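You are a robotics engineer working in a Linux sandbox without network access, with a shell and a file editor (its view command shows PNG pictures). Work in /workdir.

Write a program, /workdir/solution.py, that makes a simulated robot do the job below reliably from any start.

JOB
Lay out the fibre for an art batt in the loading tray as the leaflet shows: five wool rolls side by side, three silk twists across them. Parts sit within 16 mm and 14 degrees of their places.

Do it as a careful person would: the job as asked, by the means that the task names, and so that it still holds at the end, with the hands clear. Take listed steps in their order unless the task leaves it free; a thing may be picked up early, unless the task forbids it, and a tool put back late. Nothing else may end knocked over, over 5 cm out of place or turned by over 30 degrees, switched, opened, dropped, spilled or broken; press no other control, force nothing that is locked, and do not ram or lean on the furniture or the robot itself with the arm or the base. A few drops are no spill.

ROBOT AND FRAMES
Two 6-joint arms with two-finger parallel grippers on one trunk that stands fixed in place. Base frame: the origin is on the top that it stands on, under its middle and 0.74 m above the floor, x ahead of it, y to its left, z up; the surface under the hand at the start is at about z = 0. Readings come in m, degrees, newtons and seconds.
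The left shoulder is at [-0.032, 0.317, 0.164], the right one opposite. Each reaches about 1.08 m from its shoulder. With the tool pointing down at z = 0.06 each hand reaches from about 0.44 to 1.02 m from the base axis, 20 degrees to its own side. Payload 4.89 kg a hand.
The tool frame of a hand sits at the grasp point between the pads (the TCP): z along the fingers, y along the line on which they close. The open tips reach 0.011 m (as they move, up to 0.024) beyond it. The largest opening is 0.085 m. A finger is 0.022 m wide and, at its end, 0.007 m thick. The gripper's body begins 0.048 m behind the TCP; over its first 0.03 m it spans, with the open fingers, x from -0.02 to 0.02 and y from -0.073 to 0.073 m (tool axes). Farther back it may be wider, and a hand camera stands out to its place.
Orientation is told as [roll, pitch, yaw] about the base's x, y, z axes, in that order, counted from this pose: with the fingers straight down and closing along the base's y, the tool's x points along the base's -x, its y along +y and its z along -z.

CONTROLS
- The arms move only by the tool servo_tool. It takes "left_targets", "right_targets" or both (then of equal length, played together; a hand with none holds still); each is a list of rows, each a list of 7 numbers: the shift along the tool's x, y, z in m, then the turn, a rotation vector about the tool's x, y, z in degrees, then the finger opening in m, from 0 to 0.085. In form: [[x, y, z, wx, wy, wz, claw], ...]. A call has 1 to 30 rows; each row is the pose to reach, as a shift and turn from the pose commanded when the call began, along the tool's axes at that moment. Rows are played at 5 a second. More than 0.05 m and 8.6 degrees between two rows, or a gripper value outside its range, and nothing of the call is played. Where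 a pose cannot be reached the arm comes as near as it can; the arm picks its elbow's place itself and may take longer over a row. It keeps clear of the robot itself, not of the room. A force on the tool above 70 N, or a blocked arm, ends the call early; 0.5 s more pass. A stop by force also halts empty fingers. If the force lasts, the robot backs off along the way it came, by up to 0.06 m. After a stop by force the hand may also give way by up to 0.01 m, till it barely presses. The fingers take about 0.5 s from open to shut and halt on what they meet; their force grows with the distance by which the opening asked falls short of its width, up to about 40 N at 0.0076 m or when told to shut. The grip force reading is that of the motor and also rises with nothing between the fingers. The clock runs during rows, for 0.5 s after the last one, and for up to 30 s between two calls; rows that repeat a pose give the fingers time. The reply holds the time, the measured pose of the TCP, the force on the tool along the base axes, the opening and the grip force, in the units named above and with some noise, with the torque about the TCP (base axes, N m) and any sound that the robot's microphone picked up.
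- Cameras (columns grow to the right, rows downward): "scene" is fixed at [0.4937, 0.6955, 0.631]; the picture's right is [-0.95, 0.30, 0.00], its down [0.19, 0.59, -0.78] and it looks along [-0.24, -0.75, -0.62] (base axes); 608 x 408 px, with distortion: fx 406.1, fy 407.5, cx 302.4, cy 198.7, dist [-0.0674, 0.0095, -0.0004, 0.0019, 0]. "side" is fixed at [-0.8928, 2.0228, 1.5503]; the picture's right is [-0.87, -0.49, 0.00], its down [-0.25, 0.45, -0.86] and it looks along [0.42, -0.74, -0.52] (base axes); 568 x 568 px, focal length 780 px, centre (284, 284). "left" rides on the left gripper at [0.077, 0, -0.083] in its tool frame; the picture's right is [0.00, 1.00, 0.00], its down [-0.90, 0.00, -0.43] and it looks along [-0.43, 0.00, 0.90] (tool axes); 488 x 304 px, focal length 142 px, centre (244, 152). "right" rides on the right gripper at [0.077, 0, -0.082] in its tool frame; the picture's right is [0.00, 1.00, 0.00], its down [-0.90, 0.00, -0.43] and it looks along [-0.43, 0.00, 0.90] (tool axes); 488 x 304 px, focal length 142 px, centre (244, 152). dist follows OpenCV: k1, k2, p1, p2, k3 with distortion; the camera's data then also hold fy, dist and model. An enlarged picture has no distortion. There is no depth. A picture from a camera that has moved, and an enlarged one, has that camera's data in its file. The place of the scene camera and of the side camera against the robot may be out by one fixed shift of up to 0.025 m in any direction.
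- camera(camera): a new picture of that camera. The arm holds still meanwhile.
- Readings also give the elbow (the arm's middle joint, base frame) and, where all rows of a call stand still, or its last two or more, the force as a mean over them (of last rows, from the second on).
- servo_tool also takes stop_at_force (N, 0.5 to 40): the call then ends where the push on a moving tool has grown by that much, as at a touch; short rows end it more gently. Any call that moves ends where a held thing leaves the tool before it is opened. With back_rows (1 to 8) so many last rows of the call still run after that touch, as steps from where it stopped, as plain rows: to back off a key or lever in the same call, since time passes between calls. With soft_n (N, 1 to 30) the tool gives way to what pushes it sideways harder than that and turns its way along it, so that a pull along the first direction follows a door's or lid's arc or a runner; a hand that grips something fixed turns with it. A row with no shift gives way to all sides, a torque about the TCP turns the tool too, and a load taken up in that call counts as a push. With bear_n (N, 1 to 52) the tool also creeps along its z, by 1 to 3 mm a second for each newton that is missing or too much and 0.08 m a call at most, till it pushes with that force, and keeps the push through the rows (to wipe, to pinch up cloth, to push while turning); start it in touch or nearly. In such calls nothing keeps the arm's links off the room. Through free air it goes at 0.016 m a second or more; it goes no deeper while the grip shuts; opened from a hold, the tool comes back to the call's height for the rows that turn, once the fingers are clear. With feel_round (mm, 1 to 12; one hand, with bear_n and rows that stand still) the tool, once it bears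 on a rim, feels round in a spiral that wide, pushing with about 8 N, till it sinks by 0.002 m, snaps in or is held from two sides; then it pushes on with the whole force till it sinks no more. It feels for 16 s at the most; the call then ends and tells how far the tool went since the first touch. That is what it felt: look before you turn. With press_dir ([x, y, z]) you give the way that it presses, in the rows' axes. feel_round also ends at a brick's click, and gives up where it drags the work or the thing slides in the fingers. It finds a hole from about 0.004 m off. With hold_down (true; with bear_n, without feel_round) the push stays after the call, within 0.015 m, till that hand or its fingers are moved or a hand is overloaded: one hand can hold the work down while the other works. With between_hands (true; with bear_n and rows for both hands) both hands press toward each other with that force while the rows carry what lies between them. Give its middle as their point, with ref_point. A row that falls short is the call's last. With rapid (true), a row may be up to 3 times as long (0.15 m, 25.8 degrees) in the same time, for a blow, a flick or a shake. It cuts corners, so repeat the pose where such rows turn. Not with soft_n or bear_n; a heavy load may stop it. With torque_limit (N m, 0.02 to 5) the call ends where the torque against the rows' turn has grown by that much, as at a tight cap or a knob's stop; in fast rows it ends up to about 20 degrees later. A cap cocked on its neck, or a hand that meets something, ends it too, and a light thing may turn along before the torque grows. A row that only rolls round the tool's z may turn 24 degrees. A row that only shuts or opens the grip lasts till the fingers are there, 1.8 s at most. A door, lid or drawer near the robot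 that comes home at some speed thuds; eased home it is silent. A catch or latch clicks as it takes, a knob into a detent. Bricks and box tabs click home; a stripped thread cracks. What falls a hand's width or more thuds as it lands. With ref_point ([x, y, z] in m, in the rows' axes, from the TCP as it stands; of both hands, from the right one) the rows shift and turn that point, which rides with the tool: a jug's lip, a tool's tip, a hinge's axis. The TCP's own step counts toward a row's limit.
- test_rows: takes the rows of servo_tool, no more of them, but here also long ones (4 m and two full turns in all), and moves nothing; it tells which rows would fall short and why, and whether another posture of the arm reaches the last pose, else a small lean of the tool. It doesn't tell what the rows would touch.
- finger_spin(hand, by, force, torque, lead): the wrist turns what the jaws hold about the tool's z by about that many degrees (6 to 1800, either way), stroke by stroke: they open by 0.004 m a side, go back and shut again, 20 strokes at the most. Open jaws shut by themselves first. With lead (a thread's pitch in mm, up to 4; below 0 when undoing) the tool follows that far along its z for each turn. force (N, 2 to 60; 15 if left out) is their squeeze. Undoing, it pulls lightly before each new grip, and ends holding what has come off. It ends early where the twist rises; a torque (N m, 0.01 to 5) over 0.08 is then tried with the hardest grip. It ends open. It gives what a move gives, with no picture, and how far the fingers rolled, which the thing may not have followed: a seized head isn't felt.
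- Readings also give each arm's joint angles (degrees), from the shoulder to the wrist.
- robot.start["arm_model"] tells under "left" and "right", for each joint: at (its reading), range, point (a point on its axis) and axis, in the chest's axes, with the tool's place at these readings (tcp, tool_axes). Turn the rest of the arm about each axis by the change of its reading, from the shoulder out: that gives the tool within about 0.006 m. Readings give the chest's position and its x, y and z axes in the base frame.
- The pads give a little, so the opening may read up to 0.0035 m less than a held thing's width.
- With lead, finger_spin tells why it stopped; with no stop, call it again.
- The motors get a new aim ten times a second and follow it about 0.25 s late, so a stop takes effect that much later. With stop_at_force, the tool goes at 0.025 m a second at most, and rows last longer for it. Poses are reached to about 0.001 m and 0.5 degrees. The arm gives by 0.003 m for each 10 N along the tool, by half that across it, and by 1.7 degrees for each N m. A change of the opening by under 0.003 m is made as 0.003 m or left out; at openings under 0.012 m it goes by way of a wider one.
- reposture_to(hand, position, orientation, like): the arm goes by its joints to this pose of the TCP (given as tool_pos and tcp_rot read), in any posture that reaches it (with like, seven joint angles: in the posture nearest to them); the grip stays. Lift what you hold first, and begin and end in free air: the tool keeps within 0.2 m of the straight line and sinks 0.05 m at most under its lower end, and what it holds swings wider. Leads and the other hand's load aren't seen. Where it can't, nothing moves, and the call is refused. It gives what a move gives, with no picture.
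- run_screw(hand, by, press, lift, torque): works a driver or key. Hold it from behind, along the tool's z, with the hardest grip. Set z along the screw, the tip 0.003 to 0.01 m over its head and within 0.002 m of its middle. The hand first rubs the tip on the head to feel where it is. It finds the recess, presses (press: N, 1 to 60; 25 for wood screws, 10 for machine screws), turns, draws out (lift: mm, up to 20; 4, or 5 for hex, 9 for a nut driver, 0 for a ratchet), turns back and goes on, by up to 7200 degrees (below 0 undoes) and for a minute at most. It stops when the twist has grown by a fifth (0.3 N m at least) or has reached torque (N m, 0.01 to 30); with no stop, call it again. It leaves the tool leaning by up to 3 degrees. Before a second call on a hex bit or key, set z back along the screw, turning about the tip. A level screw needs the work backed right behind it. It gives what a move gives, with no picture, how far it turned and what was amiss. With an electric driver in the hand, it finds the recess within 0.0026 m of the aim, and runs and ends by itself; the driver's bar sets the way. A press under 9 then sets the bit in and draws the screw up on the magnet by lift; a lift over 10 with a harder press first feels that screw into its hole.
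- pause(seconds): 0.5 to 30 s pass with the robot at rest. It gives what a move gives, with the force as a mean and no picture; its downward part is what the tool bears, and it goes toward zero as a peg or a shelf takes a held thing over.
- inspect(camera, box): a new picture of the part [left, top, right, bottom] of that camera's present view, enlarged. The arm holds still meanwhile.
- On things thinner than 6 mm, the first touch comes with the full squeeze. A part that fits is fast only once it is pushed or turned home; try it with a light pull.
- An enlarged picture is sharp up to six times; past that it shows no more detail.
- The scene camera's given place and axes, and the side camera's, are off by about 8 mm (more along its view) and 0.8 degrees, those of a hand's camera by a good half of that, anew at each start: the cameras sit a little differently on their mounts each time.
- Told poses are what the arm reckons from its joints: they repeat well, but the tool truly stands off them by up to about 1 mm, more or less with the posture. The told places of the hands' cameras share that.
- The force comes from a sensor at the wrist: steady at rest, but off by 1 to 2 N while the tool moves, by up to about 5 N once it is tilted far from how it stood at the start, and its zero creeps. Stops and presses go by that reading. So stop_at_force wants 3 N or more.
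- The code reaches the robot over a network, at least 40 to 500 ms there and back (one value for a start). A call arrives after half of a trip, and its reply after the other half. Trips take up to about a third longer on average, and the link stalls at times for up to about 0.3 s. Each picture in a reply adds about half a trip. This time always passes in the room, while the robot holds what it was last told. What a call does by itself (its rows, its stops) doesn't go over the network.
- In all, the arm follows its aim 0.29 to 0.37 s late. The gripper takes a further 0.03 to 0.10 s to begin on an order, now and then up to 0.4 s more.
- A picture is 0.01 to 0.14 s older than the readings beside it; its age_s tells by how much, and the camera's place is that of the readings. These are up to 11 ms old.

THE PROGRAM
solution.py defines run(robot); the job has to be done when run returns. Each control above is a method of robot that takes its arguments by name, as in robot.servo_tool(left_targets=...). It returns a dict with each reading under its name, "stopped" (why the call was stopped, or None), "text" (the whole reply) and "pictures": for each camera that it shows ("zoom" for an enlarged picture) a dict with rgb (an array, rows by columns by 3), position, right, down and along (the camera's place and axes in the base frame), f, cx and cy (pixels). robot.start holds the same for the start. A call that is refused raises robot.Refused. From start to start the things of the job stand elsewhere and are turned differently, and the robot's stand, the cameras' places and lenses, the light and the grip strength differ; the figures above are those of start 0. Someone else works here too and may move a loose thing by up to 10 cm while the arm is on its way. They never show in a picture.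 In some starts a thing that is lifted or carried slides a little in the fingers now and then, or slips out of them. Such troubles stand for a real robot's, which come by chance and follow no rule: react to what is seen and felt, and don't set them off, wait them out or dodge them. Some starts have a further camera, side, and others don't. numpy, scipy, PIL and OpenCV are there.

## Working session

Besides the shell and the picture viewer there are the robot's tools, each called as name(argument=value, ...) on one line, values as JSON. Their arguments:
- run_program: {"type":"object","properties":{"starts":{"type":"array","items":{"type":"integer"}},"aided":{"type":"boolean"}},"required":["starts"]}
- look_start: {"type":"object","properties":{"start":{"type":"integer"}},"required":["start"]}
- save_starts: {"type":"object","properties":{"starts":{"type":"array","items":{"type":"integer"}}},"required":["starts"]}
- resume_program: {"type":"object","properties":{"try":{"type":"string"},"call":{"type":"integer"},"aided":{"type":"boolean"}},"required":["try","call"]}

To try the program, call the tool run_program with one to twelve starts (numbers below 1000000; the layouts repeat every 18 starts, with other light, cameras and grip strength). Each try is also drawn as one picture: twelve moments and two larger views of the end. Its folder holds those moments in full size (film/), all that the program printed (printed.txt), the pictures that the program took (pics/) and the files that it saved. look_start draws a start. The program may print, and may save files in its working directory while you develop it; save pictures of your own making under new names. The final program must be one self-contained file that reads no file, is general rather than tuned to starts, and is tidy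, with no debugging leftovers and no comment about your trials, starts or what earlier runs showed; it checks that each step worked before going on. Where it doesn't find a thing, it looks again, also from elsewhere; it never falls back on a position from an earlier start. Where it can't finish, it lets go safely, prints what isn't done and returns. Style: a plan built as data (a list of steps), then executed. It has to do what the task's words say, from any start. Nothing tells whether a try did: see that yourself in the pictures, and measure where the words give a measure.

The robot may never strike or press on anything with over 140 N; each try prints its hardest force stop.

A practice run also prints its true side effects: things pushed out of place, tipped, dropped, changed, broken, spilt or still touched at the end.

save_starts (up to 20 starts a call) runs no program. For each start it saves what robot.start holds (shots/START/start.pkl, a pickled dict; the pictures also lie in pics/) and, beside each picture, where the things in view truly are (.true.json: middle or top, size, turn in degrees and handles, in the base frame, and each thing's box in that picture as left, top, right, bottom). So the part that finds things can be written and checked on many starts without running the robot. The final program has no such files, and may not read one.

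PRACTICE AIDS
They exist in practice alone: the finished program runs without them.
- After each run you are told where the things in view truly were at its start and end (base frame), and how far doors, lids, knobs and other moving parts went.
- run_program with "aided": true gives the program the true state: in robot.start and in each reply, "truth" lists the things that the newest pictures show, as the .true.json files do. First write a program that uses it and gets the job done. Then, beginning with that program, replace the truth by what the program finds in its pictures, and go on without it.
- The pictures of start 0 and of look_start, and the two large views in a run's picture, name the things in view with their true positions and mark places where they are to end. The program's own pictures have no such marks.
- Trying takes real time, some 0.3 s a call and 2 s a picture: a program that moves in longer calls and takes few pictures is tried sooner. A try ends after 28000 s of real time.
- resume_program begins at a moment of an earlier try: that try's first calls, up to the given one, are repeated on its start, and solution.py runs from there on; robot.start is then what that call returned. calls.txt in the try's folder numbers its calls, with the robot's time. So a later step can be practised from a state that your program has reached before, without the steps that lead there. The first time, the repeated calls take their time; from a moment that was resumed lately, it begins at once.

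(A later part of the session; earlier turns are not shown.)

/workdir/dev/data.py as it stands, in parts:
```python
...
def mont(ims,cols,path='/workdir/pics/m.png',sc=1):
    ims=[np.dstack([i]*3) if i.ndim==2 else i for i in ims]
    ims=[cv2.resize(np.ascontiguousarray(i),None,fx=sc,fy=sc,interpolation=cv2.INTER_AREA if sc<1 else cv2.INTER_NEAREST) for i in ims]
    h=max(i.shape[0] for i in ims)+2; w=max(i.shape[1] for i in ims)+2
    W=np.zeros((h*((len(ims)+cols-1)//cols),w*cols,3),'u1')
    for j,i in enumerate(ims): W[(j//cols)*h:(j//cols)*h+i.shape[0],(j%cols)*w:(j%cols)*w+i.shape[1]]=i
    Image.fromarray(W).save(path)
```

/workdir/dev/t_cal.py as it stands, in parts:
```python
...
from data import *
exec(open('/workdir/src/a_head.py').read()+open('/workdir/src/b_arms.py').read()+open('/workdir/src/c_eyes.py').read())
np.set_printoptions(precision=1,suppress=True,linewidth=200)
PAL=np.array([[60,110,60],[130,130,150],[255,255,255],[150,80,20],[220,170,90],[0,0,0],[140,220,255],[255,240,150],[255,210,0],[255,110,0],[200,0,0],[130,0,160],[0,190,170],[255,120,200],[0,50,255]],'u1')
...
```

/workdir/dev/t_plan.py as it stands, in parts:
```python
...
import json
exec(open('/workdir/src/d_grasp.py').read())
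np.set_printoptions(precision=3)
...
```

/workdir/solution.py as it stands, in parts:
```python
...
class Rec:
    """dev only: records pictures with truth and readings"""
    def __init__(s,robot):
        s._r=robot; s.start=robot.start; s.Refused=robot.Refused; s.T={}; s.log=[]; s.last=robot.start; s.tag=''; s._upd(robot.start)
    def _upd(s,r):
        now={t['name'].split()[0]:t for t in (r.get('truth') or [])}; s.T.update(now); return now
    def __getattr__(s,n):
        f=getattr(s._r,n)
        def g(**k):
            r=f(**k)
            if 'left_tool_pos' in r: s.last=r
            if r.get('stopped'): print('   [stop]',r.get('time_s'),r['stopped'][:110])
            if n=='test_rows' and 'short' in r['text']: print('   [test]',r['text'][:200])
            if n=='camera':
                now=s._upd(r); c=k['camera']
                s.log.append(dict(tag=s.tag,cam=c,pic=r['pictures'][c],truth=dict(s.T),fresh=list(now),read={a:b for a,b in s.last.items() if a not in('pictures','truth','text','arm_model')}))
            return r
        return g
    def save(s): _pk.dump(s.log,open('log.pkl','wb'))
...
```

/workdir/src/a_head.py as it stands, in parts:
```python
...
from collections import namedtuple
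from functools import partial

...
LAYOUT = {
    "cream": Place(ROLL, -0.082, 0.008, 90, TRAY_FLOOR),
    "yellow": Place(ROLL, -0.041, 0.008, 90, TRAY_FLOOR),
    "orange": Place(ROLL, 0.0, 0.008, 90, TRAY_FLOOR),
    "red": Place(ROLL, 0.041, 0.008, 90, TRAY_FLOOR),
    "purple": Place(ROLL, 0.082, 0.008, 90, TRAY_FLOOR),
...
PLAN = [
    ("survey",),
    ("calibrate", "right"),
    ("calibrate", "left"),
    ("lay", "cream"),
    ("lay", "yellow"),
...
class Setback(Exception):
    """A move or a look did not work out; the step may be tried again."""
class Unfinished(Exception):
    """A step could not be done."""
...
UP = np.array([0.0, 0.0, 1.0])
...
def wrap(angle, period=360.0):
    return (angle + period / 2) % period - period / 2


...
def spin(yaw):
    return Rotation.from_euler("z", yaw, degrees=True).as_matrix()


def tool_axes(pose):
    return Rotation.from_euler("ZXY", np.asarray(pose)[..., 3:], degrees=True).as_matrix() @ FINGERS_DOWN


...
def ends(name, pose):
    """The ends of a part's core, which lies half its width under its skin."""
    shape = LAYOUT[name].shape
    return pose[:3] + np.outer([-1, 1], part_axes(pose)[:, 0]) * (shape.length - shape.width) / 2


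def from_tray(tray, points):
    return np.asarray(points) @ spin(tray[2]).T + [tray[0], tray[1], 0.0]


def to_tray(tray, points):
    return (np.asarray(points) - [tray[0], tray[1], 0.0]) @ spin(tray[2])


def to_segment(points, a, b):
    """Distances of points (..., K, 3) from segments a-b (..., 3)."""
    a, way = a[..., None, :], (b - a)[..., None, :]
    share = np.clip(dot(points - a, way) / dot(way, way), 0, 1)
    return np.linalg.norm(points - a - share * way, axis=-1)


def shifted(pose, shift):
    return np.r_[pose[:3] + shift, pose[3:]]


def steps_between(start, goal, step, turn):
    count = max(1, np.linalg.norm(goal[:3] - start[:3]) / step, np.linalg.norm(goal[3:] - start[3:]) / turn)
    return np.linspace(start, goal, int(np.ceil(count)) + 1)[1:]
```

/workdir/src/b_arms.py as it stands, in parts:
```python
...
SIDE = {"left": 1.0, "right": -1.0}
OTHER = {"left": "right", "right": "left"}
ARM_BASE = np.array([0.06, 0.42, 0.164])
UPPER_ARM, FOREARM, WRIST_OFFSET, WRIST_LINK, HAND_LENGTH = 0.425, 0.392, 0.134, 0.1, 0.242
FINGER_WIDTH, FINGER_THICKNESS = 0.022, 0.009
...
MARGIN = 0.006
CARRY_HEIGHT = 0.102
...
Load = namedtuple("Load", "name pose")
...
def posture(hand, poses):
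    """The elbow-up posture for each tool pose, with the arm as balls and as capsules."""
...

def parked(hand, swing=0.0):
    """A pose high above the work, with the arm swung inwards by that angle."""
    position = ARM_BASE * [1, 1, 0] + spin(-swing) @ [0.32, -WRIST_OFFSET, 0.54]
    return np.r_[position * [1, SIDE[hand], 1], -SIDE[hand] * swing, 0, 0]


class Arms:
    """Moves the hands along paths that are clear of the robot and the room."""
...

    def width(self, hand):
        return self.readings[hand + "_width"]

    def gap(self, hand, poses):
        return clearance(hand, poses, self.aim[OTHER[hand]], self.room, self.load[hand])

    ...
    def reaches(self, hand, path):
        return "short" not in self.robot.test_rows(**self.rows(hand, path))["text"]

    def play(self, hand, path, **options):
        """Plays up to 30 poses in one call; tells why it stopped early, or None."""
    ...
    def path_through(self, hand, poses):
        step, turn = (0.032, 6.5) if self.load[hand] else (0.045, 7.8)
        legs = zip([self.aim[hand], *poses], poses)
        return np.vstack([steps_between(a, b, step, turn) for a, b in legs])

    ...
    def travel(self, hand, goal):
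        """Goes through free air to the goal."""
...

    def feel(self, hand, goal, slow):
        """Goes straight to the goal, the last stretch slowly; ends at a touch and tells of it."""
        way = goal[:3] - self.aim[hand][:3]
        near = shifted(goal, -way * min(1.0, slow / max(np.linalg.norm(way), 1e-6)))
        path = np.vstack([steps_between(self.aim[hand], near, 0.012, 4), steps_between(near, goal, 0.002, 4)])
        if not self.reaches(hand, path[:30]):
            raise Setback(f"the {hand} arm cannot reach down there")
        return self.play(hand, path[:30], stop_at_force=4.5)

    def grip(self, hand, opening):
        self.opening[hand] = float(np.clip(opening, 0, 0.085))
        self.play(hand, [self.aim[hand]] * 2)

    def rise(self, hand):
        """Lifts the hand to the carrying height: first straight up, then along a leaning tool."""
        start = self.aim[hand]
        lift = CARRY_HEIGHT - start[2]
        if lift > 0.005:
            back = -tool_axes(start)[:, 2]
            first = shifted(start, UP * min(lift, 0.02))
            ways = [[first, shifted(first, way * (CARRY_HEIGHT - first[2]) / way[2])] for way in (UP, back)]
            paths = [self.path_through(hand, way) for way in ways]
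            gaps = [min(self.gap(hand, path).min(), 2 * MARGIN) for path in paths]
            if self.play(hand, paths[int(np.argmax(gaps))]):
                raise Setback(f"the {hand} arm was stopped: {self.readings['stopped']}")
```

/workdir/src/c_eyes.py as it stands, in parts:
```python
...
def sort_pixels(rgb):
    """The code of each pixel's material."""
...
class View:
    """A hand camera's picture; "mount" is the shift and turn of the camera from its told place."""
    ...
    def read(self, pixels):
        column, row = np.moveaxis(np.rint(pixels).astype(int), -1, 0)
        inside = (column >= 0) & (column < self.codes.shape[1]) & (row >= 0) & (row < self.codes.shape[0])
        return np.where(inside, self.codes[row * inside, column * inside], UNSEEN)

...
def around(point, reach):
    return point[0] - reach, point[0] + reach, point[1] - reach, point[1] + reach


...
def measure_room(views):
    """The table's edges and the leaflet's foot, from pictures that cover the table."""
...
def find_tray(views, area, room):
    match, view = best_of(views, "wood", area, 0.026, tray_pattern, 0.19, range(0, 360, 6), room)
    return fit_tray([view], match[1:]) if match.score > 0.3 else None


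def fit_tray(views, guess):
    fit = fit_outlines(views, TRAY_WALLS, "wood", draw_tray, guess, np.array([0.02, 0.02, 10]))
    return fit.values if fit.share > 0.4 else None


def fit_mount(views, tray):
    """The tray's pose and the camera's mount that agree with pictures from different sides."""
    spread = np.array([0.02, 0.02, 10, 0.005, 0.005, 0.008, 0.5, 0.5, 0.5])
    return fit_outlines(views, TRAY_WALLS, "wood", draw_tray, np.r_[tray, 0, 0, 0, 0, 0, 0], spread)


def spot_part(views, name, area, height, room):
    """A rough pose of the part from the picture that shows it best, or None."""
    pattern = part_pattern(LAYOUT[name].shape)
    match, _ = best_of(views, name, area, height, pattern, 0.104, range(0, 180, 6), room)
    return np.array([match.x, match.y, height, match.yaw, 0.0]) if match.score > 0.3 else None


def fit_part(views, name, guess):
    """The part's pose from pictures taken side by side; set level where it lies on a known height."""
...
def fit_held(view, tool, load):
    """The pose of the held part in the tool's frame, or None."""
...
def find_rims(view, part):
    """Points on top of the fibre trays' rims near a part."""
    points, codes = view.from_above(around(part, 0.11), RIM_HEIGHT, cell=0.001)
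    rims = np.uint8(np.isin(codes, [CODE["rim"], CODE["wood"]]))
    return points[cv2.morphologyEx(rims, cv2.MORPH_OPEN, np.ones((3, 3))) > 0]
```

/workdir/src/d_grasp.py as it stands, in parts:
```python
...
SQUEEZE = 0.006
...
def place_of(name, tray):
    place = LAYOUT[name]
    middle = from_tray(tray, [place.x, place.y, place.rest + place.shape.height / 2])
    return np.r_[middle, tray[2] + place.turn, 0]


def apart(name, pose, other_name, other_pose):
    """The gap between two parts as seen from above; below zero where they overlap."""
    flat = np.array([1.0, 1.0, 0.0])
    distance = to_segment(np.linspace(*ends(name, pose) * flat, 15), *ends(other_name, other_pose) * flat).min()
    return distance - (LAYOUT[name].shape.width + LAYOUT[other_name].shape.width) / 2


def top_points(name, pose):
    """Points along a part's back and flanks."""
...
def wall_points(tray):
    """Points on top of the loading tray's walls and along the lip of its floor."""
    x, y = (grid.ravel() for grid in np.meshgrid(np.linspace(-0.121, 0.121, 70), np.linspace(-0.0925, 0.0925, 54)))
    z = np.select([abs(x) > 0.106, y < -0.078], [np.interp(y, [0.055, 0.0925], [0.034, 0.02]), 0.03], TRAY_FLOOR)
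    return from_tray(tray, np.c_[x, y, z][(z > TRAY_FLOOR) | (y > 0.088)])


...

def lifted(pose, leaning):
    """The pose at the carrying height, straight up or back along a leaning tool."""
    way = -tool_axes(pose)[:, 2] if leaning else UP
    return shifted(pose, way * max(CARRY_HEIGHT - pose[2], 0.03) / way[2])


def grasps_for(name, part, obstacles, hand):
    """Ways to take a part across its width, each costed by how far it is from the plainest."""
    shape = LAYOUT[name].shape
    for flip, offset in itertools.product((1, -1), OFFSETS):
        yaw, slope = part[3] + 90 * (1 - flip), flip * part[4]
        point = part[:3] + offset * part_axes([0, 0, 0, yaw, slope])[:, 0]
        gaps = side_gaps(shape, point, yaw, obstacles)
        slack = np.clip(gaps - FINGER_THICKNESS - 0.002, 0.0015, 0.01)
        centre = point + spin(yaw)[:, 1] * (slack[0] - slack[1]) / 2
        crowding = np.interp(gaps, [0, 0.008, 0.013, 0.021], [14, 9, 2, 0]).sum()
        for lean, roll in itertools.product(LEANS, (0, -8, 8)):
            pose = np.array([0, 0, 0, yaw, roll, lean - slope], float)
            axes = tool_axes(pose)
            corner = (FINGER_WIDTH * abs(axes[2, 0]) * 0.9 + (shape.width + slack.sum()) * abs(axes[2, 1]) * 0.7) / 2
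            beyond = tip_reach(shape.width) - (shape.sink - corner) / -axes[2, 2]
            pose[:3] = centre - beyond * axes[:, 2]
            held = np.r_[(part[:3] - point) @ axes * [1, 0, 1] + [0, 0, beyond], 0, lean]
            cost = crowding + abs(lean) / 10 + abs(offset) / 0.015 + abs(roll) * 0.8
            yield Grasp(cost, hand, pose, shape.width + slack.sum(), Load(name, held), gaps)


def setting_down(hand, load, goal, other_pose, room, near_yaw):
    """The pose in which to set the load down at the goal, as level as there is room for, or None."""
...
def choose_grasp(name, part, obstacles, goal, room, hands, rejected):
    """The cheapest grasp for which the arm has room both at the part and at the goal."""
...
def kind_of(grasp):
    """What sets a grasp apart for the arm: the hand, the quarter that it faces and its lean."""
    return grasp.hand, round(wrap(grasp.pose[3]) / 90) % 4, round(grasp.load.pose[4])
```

```bash
cd /workdir && cat > src/e_job.py <<'E'
# -------------------------------------------------------------------------------- the steps

TRIES = 10
# Where a hand looks from to see the table, as for the left one: first always, then if need be.
OUTLOOKS = [(0.33, 0.27, 0.3, 0, 0, 0), (0.29, 0.03, 0.3, 0, 0, 25)]
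FURTHER_OUTLOOKS = [(0.42, 0.36, 0.38, 0, 0, 20), (0.42, 0.1, 0.34, 0, 0, 5), (0.22, 0.0, 0.22, 0, 0, 30)]


class Job:
    """What is known of the table, and the steps of the plan."""

    def __init__(self, robot):
        self.robot = robot
        self.arms = Arms(robot)
        self.mounts = {hand: np.zeros(6) for hand in SIDE}
        self.hand = "right"
        self.overview = []
        self.tray = None
        self.parts = {}
        self.vacated = {}
        self.laid = set()
        self.checked = True
        self.rejected = {name: set() for name in LAYOUT}

    def attempt(self, step, *arguments):
        """Repeats a step till it tells that it is done."""
        for _ in range(TRIES):
            try:
                if getattr(self, step)(*arguments):
                    return
            except (Setback, self.robot.Refused) as setback:
                print(f"{step}: {setback}")
                self.arms.withdraw(self.hand)
        raise Unfinished(" ".join((step, *arguments)))

    # Looking

    def take_turn(self, hand):
        """Gets the other arm out of this one's way."""
        idle = OTHER[hand]
        if np.abs(self.arms.aim[idle] - parked(idle))[:3].max() > 0.01:
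            self.hand = idle
            self.arms.travel(idle, parked(idle))
        self.hand = hand

    def look(self):
        return View(self.robot.camera(camera=self.hand)["pictures"][self.hand], self.mounts[self.hand])

    def look_from(self, choices):
        """Takes a picture from the first of these poses that has room."""
        for pose in choices:
            if self.arms.gap(self.hand, pose)[0] > MARGIN:
                self.arms.travel(self.hand, pose)
                return self.look()
        raise Setback(f"the {self.hand} hand has no room to look")

    def survey(self, outlooks=OUTLOOKS):
        """Looks over the whole table with both hands."""
        self.overview = []
        for hand in (OTHER[self.hand], self.hand) if self.tray is None else (self.hand, OTHER[self.hand]):
            self.take_turn(hand)
            for outlook in outlooks:
                pose = np.array(outlook) * [1, SIDE[hand], 1, SIDE[hand], SIDE[hand], 1]
                if self.arms.gap(hand, pose)[0] > MARGIN:
                    self.overview.append(self.look_from([pose]))
        self.read_overview()
        return True

    def read_overview(self):
        self.arms.room = room = measure_room(self.overview)
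        tray = find_tray(self.overview, WHOLE_TABLE, room)
        if tray is None:
            raise Setback("the loading tray is not in sight")
        self.tray = tray
        for name, place in LAYOUT.items():
            self.parts[name] = spot_part(self.overview, name, WHOLE_TABLE, LEVELS[1] + place.shape.height / 2, room)

    def over_tray(self, yaw, height, across=0.0):
        """Poses from which a camera sees the whole tray, the nearest to that yaw first."""
        for turn, ahead in itertools.product((0, 20, -20, 45, -45), (0.035, 0.0)):
            yield np.r_[np.r_[self.tray[:2], height] + spin(yaw + turn) @ [ahead, across, 0], yaw + turn, 0, 0]

    def track_tray(self, views):
        """Finds the tray anew; what lies in it has gone along with it."""
        tray = find_tray(views[-1:], around(self.tray, 0.3), self.arms.room)
        tray = None if tray is None else fit_tray(views, tray)
        if tray is None:
            raise Setback("the loading tray cannot be made out")
        for name in self.laid:
            if self.parts[name] is not None:
                x, y, z, yaw, slope = self.parts[name]
                self.parts[name] = np.r_[from_tray(tray, to_tray(self.tray, [x, y, z])), yaw + tray[2] - self.tray[2], slope]
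        self.tray = tray

    def calibrate(self, hand):
        """Learns how the hand's camera truly sits, from pictures of the tray from two sides."""
        self.take_turn(hand)
        middle = posture(hand, np.r_[self.tray[:2], 0.17, 0, 0, 0]).spin[0]
        views = []
        for turn, height in ((-75, 0.18), (75, 0.18), (75, 0.12)):
            views.append(self.look_from(self.over_tray(middle + turn, height)))
            self.track_tray(views[-1:])
        fit = fit_mount(views, self.tray)
        if fit.share < 0.5:
            raise Setback(f"the {hand} camera's pictures of the tray disagree")
        self.mounts[hand][:] = fit.values[3:]
        self.read_overview()
        self.tray = fit.values[:3]
        return True

    def sight(self, name, views):
        """The part's pose from pictures of where it was last seen, or None."""
        last = self.parts[name]
        rough = None if last is None else spot_part(views, name, around(last, 0.22), last[2], self.arms.room)
        return None if rough is None else fit_part(views, name, rough)

    def search(self, name):
        """Looks for a part all over the table, if need be also from further places."""
        self.checked = False
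        for outlooks in (OUTLOOKS, OUTLOOKS + FURTHER_OUTLOOKS):
            self.survey(outlooks)
            if self.parts[name] is not None:
                return
        raise Setback(f"the {name} part is nowhere in sight")

    def check_tray(self):
        """Looks at what lies in and about the tray, and notes which parts are in their places."""
        facing = self.arms.aim[self.hand][3]
        yaw = min((self.tray[2] + 90, self.tray[2] - 90), key=lambda yaw: abs(wrap(yaw - facing)))
        views = [self.look_from(itertools.chain(self.over_tray(yaw, 0.16, across), self.over_tray(yaw + 180, 0.16, across)))
                 for across in (-0.035, 0.035)]
        self.track_tray(views)
        self.laid = set()
        for name in LAYOUT:
            rough = spot_part(views, name, around(self.tray, 0.24), place_of(name, self.tray)[2], self.arms.room)
            pose = None if rough is None else fit_part(views, name, rough)
            if pose is not None:
                self.parts[name] = pose
                if self.in_place(name):
                    self.laid.add(name)
        self.checked = True

    def in_place(self, name):
        """Whether the part is well within the job's limits; one under others is left sooner."""
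        miss = self.parts[name] - place_of(name, self.tray)
        shift, turn = (0.013, 11) if self.lying_on(name) else (0.01, 8)
        return np.hypot(*miss[:2]) < shift and abs(miss[2]) < 0.009 and max(abs(wrap(miss[3], 180)), abs(miss[4])) < turn

    def others(self, name):
        return [(other, pose) for other, pose in self.parts.items() if other != name and pose is not None]

    def lying_on(self, name):
        pose = self.parts[name]
        return [other for other, above in self.others(name)
                if above[2] > pose[2] + 0.008 and apart(name, pose, other, above) < -0.004]

    # Handling

    def plan_grasp(self, name, goal, hands, rims):
        obstacles = [rims, wall_points(self.tray)] + [top_points(*other) for other in self.others(name)]
        return choose_grasp(name, self.parts[name], np.vstack(obstacles), goal, self.arms.room, hands, self.rejected[name])

    def approach(self, name, goal):
        """Brings an open hand over the part; gives the grasp that two pictures from there agree on."""
        arms = self.arms
        grasp = self.plan_grasp(name, goal, SIDE, np.empty((0, 3)))
        self.take_turn(grasp.hand)
        for _ in range(3):
            arms.opening[self.hand] = grasp.opening
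            over = arms.over(self.hand, grasp.pose)
            across, back = tool_axes(over)[:, 1], -tool_axes(over)[:, 2]
            try:
                views = [self.look_from(shifted(over, across * side + back * rise) for side, rise in itertools.product(
                    (0.06, -0.06, 0.04, -0.04, 0.02, -0.02, 0), (0.03, 0.01))), self.look_from([over])]
            except Setback:
                self.rejected[name].add(kind_of(grasp))
                raise
            pose = self.sight(name, views)
            if pose is None:
                pose = self.sight(name, views[1:])
                if pose is None:
                    self.parts[name] = None
                    raise Setback(f"the {name} part is not where it was")
                self.parts[name] = pose
                grasp = self.plan_grasp(name, goal, SIDE, np.empty((0, 3)))
                self.take_turn(grasp.hand)
                continue
            self.parts[name] = pose
            for other, _ in self.others(name):
                seen = self.sight(other, views)
                self.parts[other] = self.parts[other] if seen is None else seen
            rims = find_rims(views[-1], pose)
            rims = rims[to_segment(rims, *ends(name, pose)) > LAYOUT[name].shape.width / 2 + 0.001]
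            grasp = self.plan_grasp(name, goal, SIDE, rims)
            if grasp.hand == self.hand and np.linalg.norm(arms.over(self.hand, grasp.pose)[:3] - over[:3]) < 0.05:
                return grasp
            self.take_turn(grasp.hand)
        raise Setback(f"the {name} part cannot be made out")

    def pick(self, name, goal):
        arms, shape = self.arms, LAYOUT[name].shape
        if self.parts[name] is None:
            self.search(name)
        grasp = self.approach(name, goal)
        arms.opening[self.hand] = grasp.opening
        arms.travel(self.hand, arms.over(self.hand, grasp.pose))
        if name in self.laid or np.abs(to_tray(self.tray, self.parts[name][:3])).max() < 0.2:
            self.checked = False
        if arms.descend(self.hand, grasp.pose) > shape.sink:
            self.nudge(grasp)
            raise Setback(f"a finger found no room beside the {name} part")
        arms.grip(self.hand, shape.width - SQUEEZE)
        if not arms.holds(self.hand):
            arms.grip(self.hand, grasp.opening)
            raise Setback(f"the fingers missed the {name} part")
        self.vacated.setdefault(name, self.parts[name])
        self.laid.discard(name)
        arms.load[self.hand] = grasp.load
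        arms.rise(self.hand)

    def nudge(self, grasp):
        """Draws the part away from what stopped the finger beside it."""
        if grasp.gaps.min() < FINGER_THICKNESS + 0.004 and grasp.gaps.max() > 0.03:
            away = spin(grasp.pose[3])[:, 1] * np.sign(grasp.gaps[0] - grasp.gaps[1])
            self.arms.feel(self.hand, shifted(self.arms.aim[self.hand], away * 0.022 + UP * 0.0005), 0.022)

    def check_load(self):
        """Makes sure that the part is still held, and sees how it lies between the fingers."""
        arms, load = self.arms, self.arms.load[self.hand]
        if not arms.holds(self.hand):
            raise Setback(f"the {load.name} part has slipped out")
        view = self.look()
        pose = fit_held(view, arms.pose(self.hand), load)
        if pose is not None:
            arms.load[self.hand] = Load(load.name, pose)
        return view

    def put(self, goal):
        """Sets the held part down at the pose that goal() gives; it may move with the tray."""
        arms, hand = self.arms, self.hand
        name = arms.load[hand].name
        self.check_load()
        self.checked = False
        for _ in range(5):
            pose = setting_down(hand, arms.load[hand], goal(), arms.aim[OTHER[hand]], arms.room, arms.aim[hand][3])
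            if pose is None:
                raise Setback(f"the {hand} hand has no room to set the {name} part down")
            over = lifted(pose, False)
            if np.linalg.norm(over[:3] - arms.aim[hand][:3]) < 0.012 and np.abs(over - arms.aim[hand])[3:].max() < 6:
                break
            arms.travel(hand, over)
            view = self.check_load()
            if np.linalg.norm(over[:2] - self.tray[:2]) < 0.16:
                self.track_tray([view])
        short = arms.descend(hand, pose)
        if short > 0.016 and arms.holds(hand):
            self.parts[name] = None
            raise Setback(f"something is in the way of the {name} part")
        arms.release(hand)
        self.parts[name] = goal()

    def spare_place(self, name):
        """A spot, left by some part, where this one can wait."""
        for owner, pose in self.vacated.items():
            spot = np.r_[pose[:2], pose[2] + (LAYOUT[name].shape.height - LAYOUT[owner].shape.height) / 2, pose[3], 0]
            if (all(apart(name, spot, *other) > 0.012 for other in self.others(name))
                    and np.abs(to_tray(self.tray, spot[:3])).max() > 0.2):
                return spot
        raise Setback(f"there is no spare place for the {name} part")

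    def in_the_way(self, name):
        """The parts that lie on this one or on its place, and twists that would keep a roll from it."""
        goal = place_of(name, self.tray)
        found = [other for other, pose in self.others(name) if apart(name, goal, other, pose) < -0.006
                 and (other not in self.laid or LAYOUT[other].rest > LAYOUT[name].rest)]
        return found + (self.lying_on(name) if self.parts[name] is not None else [])

    def lay(self, name):
        """One move towards having this part, and all before it, in place; tells when they are."""
        load = self.arms.load[self.hand]
        if not (self.checked or load):
            self.check_tray()
        order = list(LAYOUT)
        due = next((part for part in order[:order.index(name) + 1] if part not in self.laid), None)
        if due is None and not load:
            return True
        moved = load.name if load else due
        for _ in LAYOUT if not load else ():
            moved = max(self.in_the_way(moved), key=lambda other: self.parts[other][2], default=moved) \
                if moved == due else max(self.lying_on(moved), key=lambda other: self.parts[other][2], default=moved)
        spot = None if moved == due and not self.in_the_way(due) else self.spare_place(moved)

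        def goal():
            return place_of(moved, self.tray) if spot is None else spot

        if not load:
            self.pick(moved, goal())
        self.put(goal)
        return False

    def review(self):
        """Looks at the whole layout once more, and takes the hands away."""
        self.checked = False
        if not self.lay(list(LAYOUT)[-1]):
            return False
        self.take_turn(OTHER[self.hand])
        self.take_turn(OTHER[self.hand])
        return True

    def give_up(self):
        """Sets down what is held, right where the hand is, and takes the hands away."""
        try:
            if self.arms.load[self.hand]:
                self.arms.descend(self.hand, np.r_[self.arms.aim[self.hand][:2], 0.02, self.arms.aim[self.hand][3:]])
                self.arms.release(self.hand)
            self.take_turn(OTHER[self.hand])
        except (Setback, self.robot.Refused) as setback:
            print(f"while letting go: {setback}")


def run(robot):
    job = Job(robot)
    try:
        for step in PLAN:
            job.attempt(*step)
    except Unfinished as step:
        job.give_up()
        print(f"Stopped at '{step}'. Not in place: {', '.join(name for name in LAYOUT if name not in job.laid) or 'none'}.")
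    else:
        print("All eight parts lie in their places.")
E
python - <<'E'
s=open('/workdir/src/b_arms.py').read()
a=s.index('    def feel(')
s=s[:a]+'''    def feel(self, hand, goal, slow):
        """Goes straight to the goal, the last stretch slowly, and ends at a touch."""
        way = goal[:3] - self.aim[hand][:3]
        near = shifted(goal, -way * min(1.0, slow / max(np.linalg.norm(way), 1e-6)))
        path = np.vstack([steps_between(self.aim[hand], near, 0.012, 4), steps_between(near, goal, 0.002, 4)])[:30]
        if not self.reaches(hand, path):
            raise Setback(f"the {hand} arm cannot reach down there")
        return self.play(hand, path, stop_at_force=4.5)

    def over(self, hand, pose):
        """The pose at the carrying height over this one; back along the tool if that is roomier."""
        plumb, leaning = lifted(pose, False), lifted(pose, True)
        gaps = np.minimum(self.gap(hand, [plumb, leaning]), 3 * MARGIN)
        return plumb if gaps[0] >= gaps[1] else leaning

    def descend(self, hand, goal):
        """Comes down on the goal from right above it; tells how far short of it a touch left the hand."""
        above = shifted(goal, UP * min(0.035, self.aim[hand][2] - goal[2]))
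        if not self.feel(hand, above, 0.002):
            self.feel(hand, goal, 0.02)
        return self.pose(hand)[2] - goal[2]

    def rise(self, hand):
        start = self.aim[hand]
        if start[2] < CARRY_HEIGHT - 0.005:
            path = self.path_through(hand, [shifted(start, UP * 0.012), shifted(start, UP * 0.025), self.over(hand, start)])
            if self.play(hand, path):
                raise Setback(f"the {hand} arm was stopped: {self.readings['stopped']}")

    def grip(self, hand, opening):
        self.opening[hand] = float(np.clip(opening, 0, 0.085))
        self.play(hand, [self.aim[hand]] * 2)

    def holds(self, hand):
        return self.readings[hand + "_width"] > self.opening[hand] + 0.0015

    def release(self, hand):
        """Opens the fingers just enough, for the sake of the neighbours, and rises."""
        self.grip(hand, LAYOUT[self.load[hand].name].shape.width + 0.005)
        self.load[hand] = None
        self.rise(hand)

    def withdraw(self, hand):
        """After a setback: notes a lost load and gets the hand clear of the table."""
        if self.load[hand] and not self.holds(hand):
            self.load[hand] = None
        with suppress(Setback, self.robot.Refused):
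            self.rise(hand)


'''
s=s.replace('''    def width(self, hand):
        return self.readings[hand + "_width"]

''','')
s=s.replace('''def parked(hand, swing=0.0):
    """A pose high above the work, with the arm swung inwards by that angle."""
    position = ARM_BASE * [1, 1, 0] + spin(-swing) @ [0.32, -WRIST_OFFSET, 0.54]
    return np.r_[position * [1, SIDE[hand], 1], -SIDE[hand] * swing, 0, 0]
''','''def parked(hand):
    """A pose high above the work, with the arm straight ahead of its base."""
    return np.array([ARM_BASE[0] + 0.32, SIDE[hand] * (ARM_BASE[1] - WRIST_OFFSET), 0.54, 0, 0, 0])


def lifted(pose, leaning):
    """The pose at the carrying height, straight up or back along a leaning tool."""
    way = -tool_axes(pose)[:, 2] if leaning else UP
    return shifted(pose, way * max(CARRY_HEIGHT - pose[2], 0.03) / way[2])
''')
open('/workdir/src/b_arms.py','w').write(s)
s=open('/workdir/src/d_grasp.py').read()
a=s.index('def lifted'); b=s.index('def grasps_for'); s=s[:a]+s[b:]
open('/workdir/src/d_grasp.py','w').write(s)
s=open('/workdir/src/a_head.py').read()
s=s.replace('from functools','from contextlib import suppress\nfrom functools')
open('/workdir/src/a_head.py','w').write(s)
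E
cat > dev/hook.py <<'E'


import pickle as _pk, sys as _sys
class Rec:
    def __init__(s,robot):
        s._r=robot; s.start=robot.start; s.Refused=robot.Refused; s.T={}; s.log=[]; s.last=robot.start; s._upd(robot.start); s.job=None; s.n=0
    def _upd(s,r):
        now={t['name'].split()[0]:t for t in (r.get('truth') or [])}; s.T.update(now); return now
    def __getattr__(s,n):
        f=getattr(s._r,n)
        def g(**k):
            r=f(**k); s.n+=1
            if 'left_tool_pos' in r: s.last=r
            if r.get('stopped'): s.note('stop %s'%r['stopped'][:130])
            if n=='test_rows' and 'short' in r['text']: s.note('test '+r['text'][:200])
            if n=='camera':
                now=s._upd(r); c=k['camera']; fr=_sys._getframe(); st=[]
                while fr: st.append(fr.f_code.co_name); fr=fr.f_back
                tag=next((t for t in st if t in('survey','calibrate','check_tray','approach','check_load')),'?')
                s.log.append(dict(tag=tag,cam=c,n=s.n,pic=r['pictures'][c],truth=dict(s.T),fresh=list(now),mount=s.job.mounts[c].copy(),load=s.job.arms.load[c] and tuple(s.job.arms.load[c]),read={a:b for a,b in s.last.items() if a not in('pictures','truth','text','arm_model')}))
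            return r
        return g
    def note(s,t): s.notes.append('[%d p%d t%.0f] %s'%(s.n,len(s.log),s.last['time_s'],t))
    notes=[]
def _err(R,name,p):
    if name not in R.T or p is None: return ''
    t=R.T[name]; d=(p[:3]-t['centre'])@spin(t['yaw'])*1e3
    return 'err(%.1f %.1f %.1f|%.1f sl%.1f/%s)'%(*d,wrap(p[3]-t['yaw'],180),p[4],t.get('tilt'))
class DJob(Job):
    def approach(s,name,goal):
        g=Job.approach(s,name,goal); R=s.robot
        R.note('grasp %s %s at %s c%.1f yaw%.0f roll%.0f pitch%.0f off%.0f gaps%s %s'%(name,g.hand,s.parts[name][:3].round(3),g.cost,*g.pose[3:],g.load.pose[0]*1e3,(g.gaps*1e3).astype(int),_err(R,name,s.parts[name]))); return g
    def check_load(s):
        R=s.robot; a=s.arms; old=a.load[s.hand]; v=Job.check_load(s); L=a.load[s.hand]; t=a.pose(s.hand)
        w=np.r_[t[:3]+tool_axes(t)@L.pose[:3],t[3],L.pose[4]-t[5]]
        R.note('  held %s w%.4f %s %s %s'%(L.name,a.readings[s.hand+'_width'],(L.pose*[1e3,1e3,1e3,1,1]).round(1),'' if L is not old else 'NOFIT',_err(R,L.name,w))); return v
    def check_tray(s):
        Job.check_tray(s); R=s.robot; o=[]
        for n,p in s.parts.items():
            if p is not None and np.abs(to_tray(s.tray,p[:3])).max()<.13:
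                m=p-place_of(n,s.tray); o.append('%s%s(%.0f %.0f %.0f|%.0f)'%(n[:2],'' if n in s.laid else '!',*(m[:3]@spin(s.tray[2])*1e3),wrap(m[3],180)))
        R.note('  check '+' '.join(o))
_descend=Arms.descend
def _desc(s,h,g):
    r=_descend(s,h,g); s.robot.note('  descend short %.1f'%(r*1e3)); return r
Arms.descend=_desc
_run=run; _print=print
def run(robot):
    global Job,print
    R=Rec(robot); R.notes=[]; J=Job
    def mk(r):
        global Job
        Job=J; R.job=DJob(r); return R.job
    Job=mk
    def print(t): R.note('>>> '+t); _print(t)
    try: _run(R)
    finally:
        Job=J; open('notes.txt','w').write('\n'.join(R.notes)+'\n'); _pk.dump(R.log,open('log.pkl','wb'))
E
cat src/*.py dev/hook.py > solution.py; python -c "import solution"
```

```text
(no output)
```

run_program(starts=[36,37], aided=true)

```text
start 36: the program ran to its end; ended at 320 s after 317 calls; force stops 0; side effects: none; picture: runs/008_start36/film.png
truly, at the start (base frame, m): white loading tray middle [0.329, -0.086, 0.017], turned -4.0 degrees; cream wool roll middle [0.432, 0.18, 0.019], turned -6.0 degrees; yellow wool roll middle [0.432, -0.303, 0.019], turned 96.0 degrees; orange wool roll middle [0.425, 0.35, 0.019], turned 13.0 degrees; red wool roll middle [0.378, -0.441, 0.019], turned -7.0 degrees; purple wool roll middle [0.327, 0.255, 0.019], turned 6.0 degrees; teal silk twist middle [0.274, -0.394, 0.014], turned -89.0 degrees; pink silk twist middle [0.047, 0.198, 0.008], turned 103.0 degrees; blue silk twist middle [0.232, -0.348, 0.014], turned -93.0 degrees; second fibre tray middle [0.352, -0.356, 0.007], turned -89.0 degrees; art batt leaflet middle [0.648, -0.167, 0.133], turned -90.0 degrees
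truly, at the end (base frame, m): white loading tray middle [0.328, -0.086, 0.017], turned -4.0 degrees; cream wool roll middle [0.248, -0.069, 0.027], turned 87.0 degrees; yellow wool roll middle [0.432, -0.303, 0.019], turned 96.0 degrees; orange wool roll middle [0.425, 0.35, 0.019], turned 13.0 degrees; red wool roll middle [0.378, -0.441, 0.019], turned -7.0 degrees; purple wool roll middle [0.327, 0.255, 0.019], turned 6.0 degrees; teal silk twist middle [0.274, -0.394, 0.014], turned -89.0 degrees; pink silk twist middle [0.047, 0.198, 0.008], turned 103.0 degrees; blue silk twist middle [0.232, -0.348, 0.014], turned -93.0 degrees
calibrate: the loading tray cannot be made out
calibrate: the loading tray cannot be made out
lay: the fingers missed the cream part
lay: the fingers missed the cream part
lay: the fingers missed the cream part
lay: the fingers missed the cream part
Stopped at 'lay cream'. Not in place: cream, yellow, orange, red, purple, teal, pink, blue.

start 37: the program ran to its end; ended at 254 s after 253 calls; force stops 0; side effects: none; picture: runs/008_start37/film.png
truly, at the start (base frame, m): white loading tray middle [0.326, -0.055, 0.017], turned 157.0 degrees; cream wool roll middle [0.439, 0.224, 0.019], turned 85.0 degrees; yellow wool roll middle [0.432, -0.295, 0.019], turned -3.0 degrees; orange wool roll middle [0.432, 0.33, 0.019], turned 0.0 degrees; red wool roll middle [0.435, -0.433, 0.02], turned -55.0 degrees; purple wool roll middle [0.327, 0.255, 0.019], turned 6.0 degrees; teal silk twist middle [0.302, -0.365, 0.014], turned -88.0 degrees; pink silk twist middle [0.088, 0.217, 0.008], turned 85.0 degrees; blue silk twist middle [0.175, -0.345, 0.008], turned 92.0 degrees; art batt leaflet middle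 [0.64, -0.055, 0.133], turned -90.0 degrees; second fibre tray middle [0.357, -0.365, 0.007], turned -90.0 degrees; first fibre tray middle [0.357, 0.255, 0.007], turned -90.0 degrees
truly, at the end (base frame, m): white loading tray middle [0.326, -0.055, 0.017], turned 157.0 degrees; cream wool roll middle [0.399, -0.088, 0.027], turned 67.0 degrees; yellow wool roll middle [0.432, -0.295, 0.019], turned -3.0 degrees; orange wool roll middle [0.432, 0.33, 0.019], turned 0.0 degrees; red wool roll middle [0.435, -0.433, 0.02], turned -55.0 degrees; purple wool roll middle [0.327, 0.255, 0.019], turned 6.0 degrees; teal silk twist middle [0.302, -0.365, 0.014], turned -88.0 degrees; pink silk twist middle [0.088, 0.217, 0.008], turned 85.0 degrees; blue silk twist middle [0.175, -0.345, 0.008], turned 92.0 degrees
lay: the fingers missed the cream part
lay: the fingers missed the cream part
lay: the fingers missed the cream part
lay: the fingers missed the cream part
lay: the fingers missed the cream part
lay: the fingers missed the cream part
lay: the fingers missed the cream part
lay: the fingers missed the cream part
lay: the fingers missed the cream part
Stopped at 'lay cream'. Not in place: cream, yellow, orange, red, purple, teal, pink, blue.
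```

```bash
cd /workdir && head -32 runs/008_start36/notes.txt; echo; head -14 runs/008_start37/notes.txt; sed -n 40,50p runs/008_start37/calls.txt | cut -c1-250; cd dev; python -c "
from lab import *
L=load('008_start36')[0]
print([(i,e['tag'][:5]) for i,e in enumerate(L[:26])])
I=[4,5,6,14,17,18,19,20]
mont([L[i]['pic']['rgb'] for i in I[:4]]+[PAL[sort_pixels(L[i]['pic']['rgb'])] for i in I[:4]]+[L[i]['pic']['rgb'] for i in I[4:]]+[PAL[sort_pixels(L[i]['pic']['rgb'])] for i in I[4:]],4)"
```

```text
[25 p7 t28] >>> calibrate: the loading tray cannot be made out
[34 p10 t39] >>> calibrate: the loading tray cannot be made out
[62 p18 t84] grasp cream left at [0.437 0.179 0.027] c0.0 yaw-186 roll0 pitch-0 off0 gaps[43 43] err(5.2 -0.5 8.0|0.0 sl0.0/0)
[68 p18 t91]   descend short -0.2
[71 p19 t94]   held cream w0.0316 [ 0.5  0.1 17.9  0.3 -1.5]  err(6.8 -0.3 10.4|0.3 sl-1.4/0)
[74 p20 t98]   held cream w0.0316 [-0.2  0.8 17.1  0.5 -1.7]  err(5.5 -0.8 10.5|0.2 sl-0.3/1)
[78 p20 t102] stop stopped in row 9 (left hand): the force on the tool changed by as much as was asked; the commanded pose now lies on the row's line
[78 p20 t102]   descend short 11.1
[86 p22 t108]   check cr!(4 -4 12|1)
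[94 p24 t117] grasp cream right at [ 0.249 -0.085  0.036] c9.0 yaw87 roll0 pitch-2 off0 gaps[ 8 43] err(-3.9 -0.8 9.1|-0.3 sl1.9/0)
[100 p24 t124]   descend short 0.2
[103 p25 t126]   held cream w0.0304 [ 2.8 -0.2 15.2 -0.2 -6.3]  err(-5.9 -1.0 14.8|-0.6 sl-4.2/4)
[106 p26 t128]   held cream w0.0304 [ 2.5 -0.4 14.9 -0.  -4.3]  err(-7.0 -0.7 13.7|-0.6 sl2.0/6)
[110 p26 t132] stop stopped in row 7 (right hand): the force on the tool changed by as much as was asked; the commanded pose now lies on the row's lin
[110 p26 t132]   descend short 15.5
[118 p28 t138]   check cr!(5 4 13|1)
[124 p30 t141] grasp cream right at [ 0.25  -0.072  0.037] c3.2 yaw87 roll0 pitch-2 off45 gaps[43 43] err(-4.0 -0.5 9.5|-0.0 sl2.2/0)
[130 p30 t148]   descend short 0.2
[132 p30 t150] >>> lay: the fingers missed the cream part
[139 p32 t154]   check cr!(5 4 12|1)
[145 p34 t158] grasp cream right at [ 0.251 -0.072  0.036] c6.1 yaw87 roll0 pitch-2 off0 gaps[10 43] err(-3.9 -0.1 9.2|-0.1 sl2.1/0)
[151 p34 t165]   descend short 0.0
[153 p34 t167] >>> lay: the fingers missed the cream part
[160 p36 t172]   check cr!(10 4 11|1)
[166 p38 t175] grasp cream right at [ 0.255 -0.072  0.036] c1.8 yaw87 roll0 pitch-1 off0 gaps[14 43] err(-4.0 -0.6 9.4|0.0 sl1.3/0)
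[172 p38 t182]   descend short 0.0
[174 p38 t185] >>> lay: the fingers missed the cream part
[181 p40 t189]   check cr!(12 4 10|1)
[189 p42 t197] grasp cream right at [ 0.259 -0.065  0.033] c1.0 yaw87 roll0 pitch3 off0 gaps[18 43] err(2.8 -1.1 6.3|0.3 sl-2.8/0)
[197 p42 t209]   descend short -0.0
[200 p43 t212]   held cream w0.0336 [ 7.  -0.4 13.5  0.7 -0.5]  err(-4.1 -0.5 13.2|0.6 sl-3.3/4)
[203 p44 t213]   held cream w0.0336 [ 7.1 -0.7 13.5  0.9 -0.7]  err(-4.9 -0.9 12.7|0.5 sl-0.4/5)

[42 p12 t58] grasp cream left at [0.437 0.221 0.027] c0.0 yaw85 roll0 pitch-0 off0 gaps[31 43] err(-3.3 1.2 8.0|-0.2 sl0.0/0)
[48 p12 t65]   descend short 0.4
[51 p13 t68]   held cream w0.0308 [ 1.8  0.6 17.2  0.  -2.8]  err(-4.8 0.6 11.5|-0.1 sl-2.6/0)
[54 p14 t72]   held cream w0.0308 [ 1.5  1.1 17.6  0.3 -1.8]  err(-6.0 1.4 11.1|-0.3 sl0.9/3)
[58 p14 t77] stop stopped in row 9 (left hand): the force on the tool changed by as much as was asked; the commanded pose now lies on the row's line
[58 p14 t77]   descend short 11.6
[66 p16 t83]   check cr!(2 -4 12|1)
[74 p18 t92] grasp cream right at [ 0.399 -0.094  0.038] c2.0 yaw66 roll0 pitch-2 off30 gaps[43 43] err(-5.9 1.2 10.5|-0.5 sl1.6/0)
[80 p18 t99]   descend short -0.2
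[82 p18 t102] >>> lay: the fingers missed the cream part
[89 p20 t106]   check cr!(3 -4 13|1)
[95 p22 t110] grasp cream right at [ 0.398 -0.093  0.038] c1.0 yaw66 roll0 pitch-1 off15 gaps[43 43] err(-5.0 0.6 11.0|-0.6 sl1.4/0)
[101 p22 t118]   descend short -0.3
[103 p22 t120] >>> lay: the fingers missed the cream part
40 56.5 s test_rows
41 57.7 s servo_tool
42 57.9 s camera
43 58.6 s test_rows
44 59.6 s servo_tool
45 59.8 s test_rows
46 61.7 s servo_tool
47 61.9 s test_rows
48 65.3 s servo_tool
49 66.8 s servo_tool
50 68.3 s servo_tool
[(0, 'surve'), (1, 'surve'), (2, 'surve'), (3, 'surve'), (4, 'calib'), (5, 'calib'), (6, 'calib'), (7, 'calib'), (8, 'calib'), (9, 'calib'), (10, 'calib'), (11, 'calib'), (12, 'calib'), (13, 'calib'), (14, 'calib'), (15, 'calib'), (16, 'appro'), (17, 'appro'), (18, 'check'), (19, 'check'), (20, 'check'), (21, 'check'), (22, 'appro'), (23, 'appro'), (24, 'check'), (25, 'check')]
```

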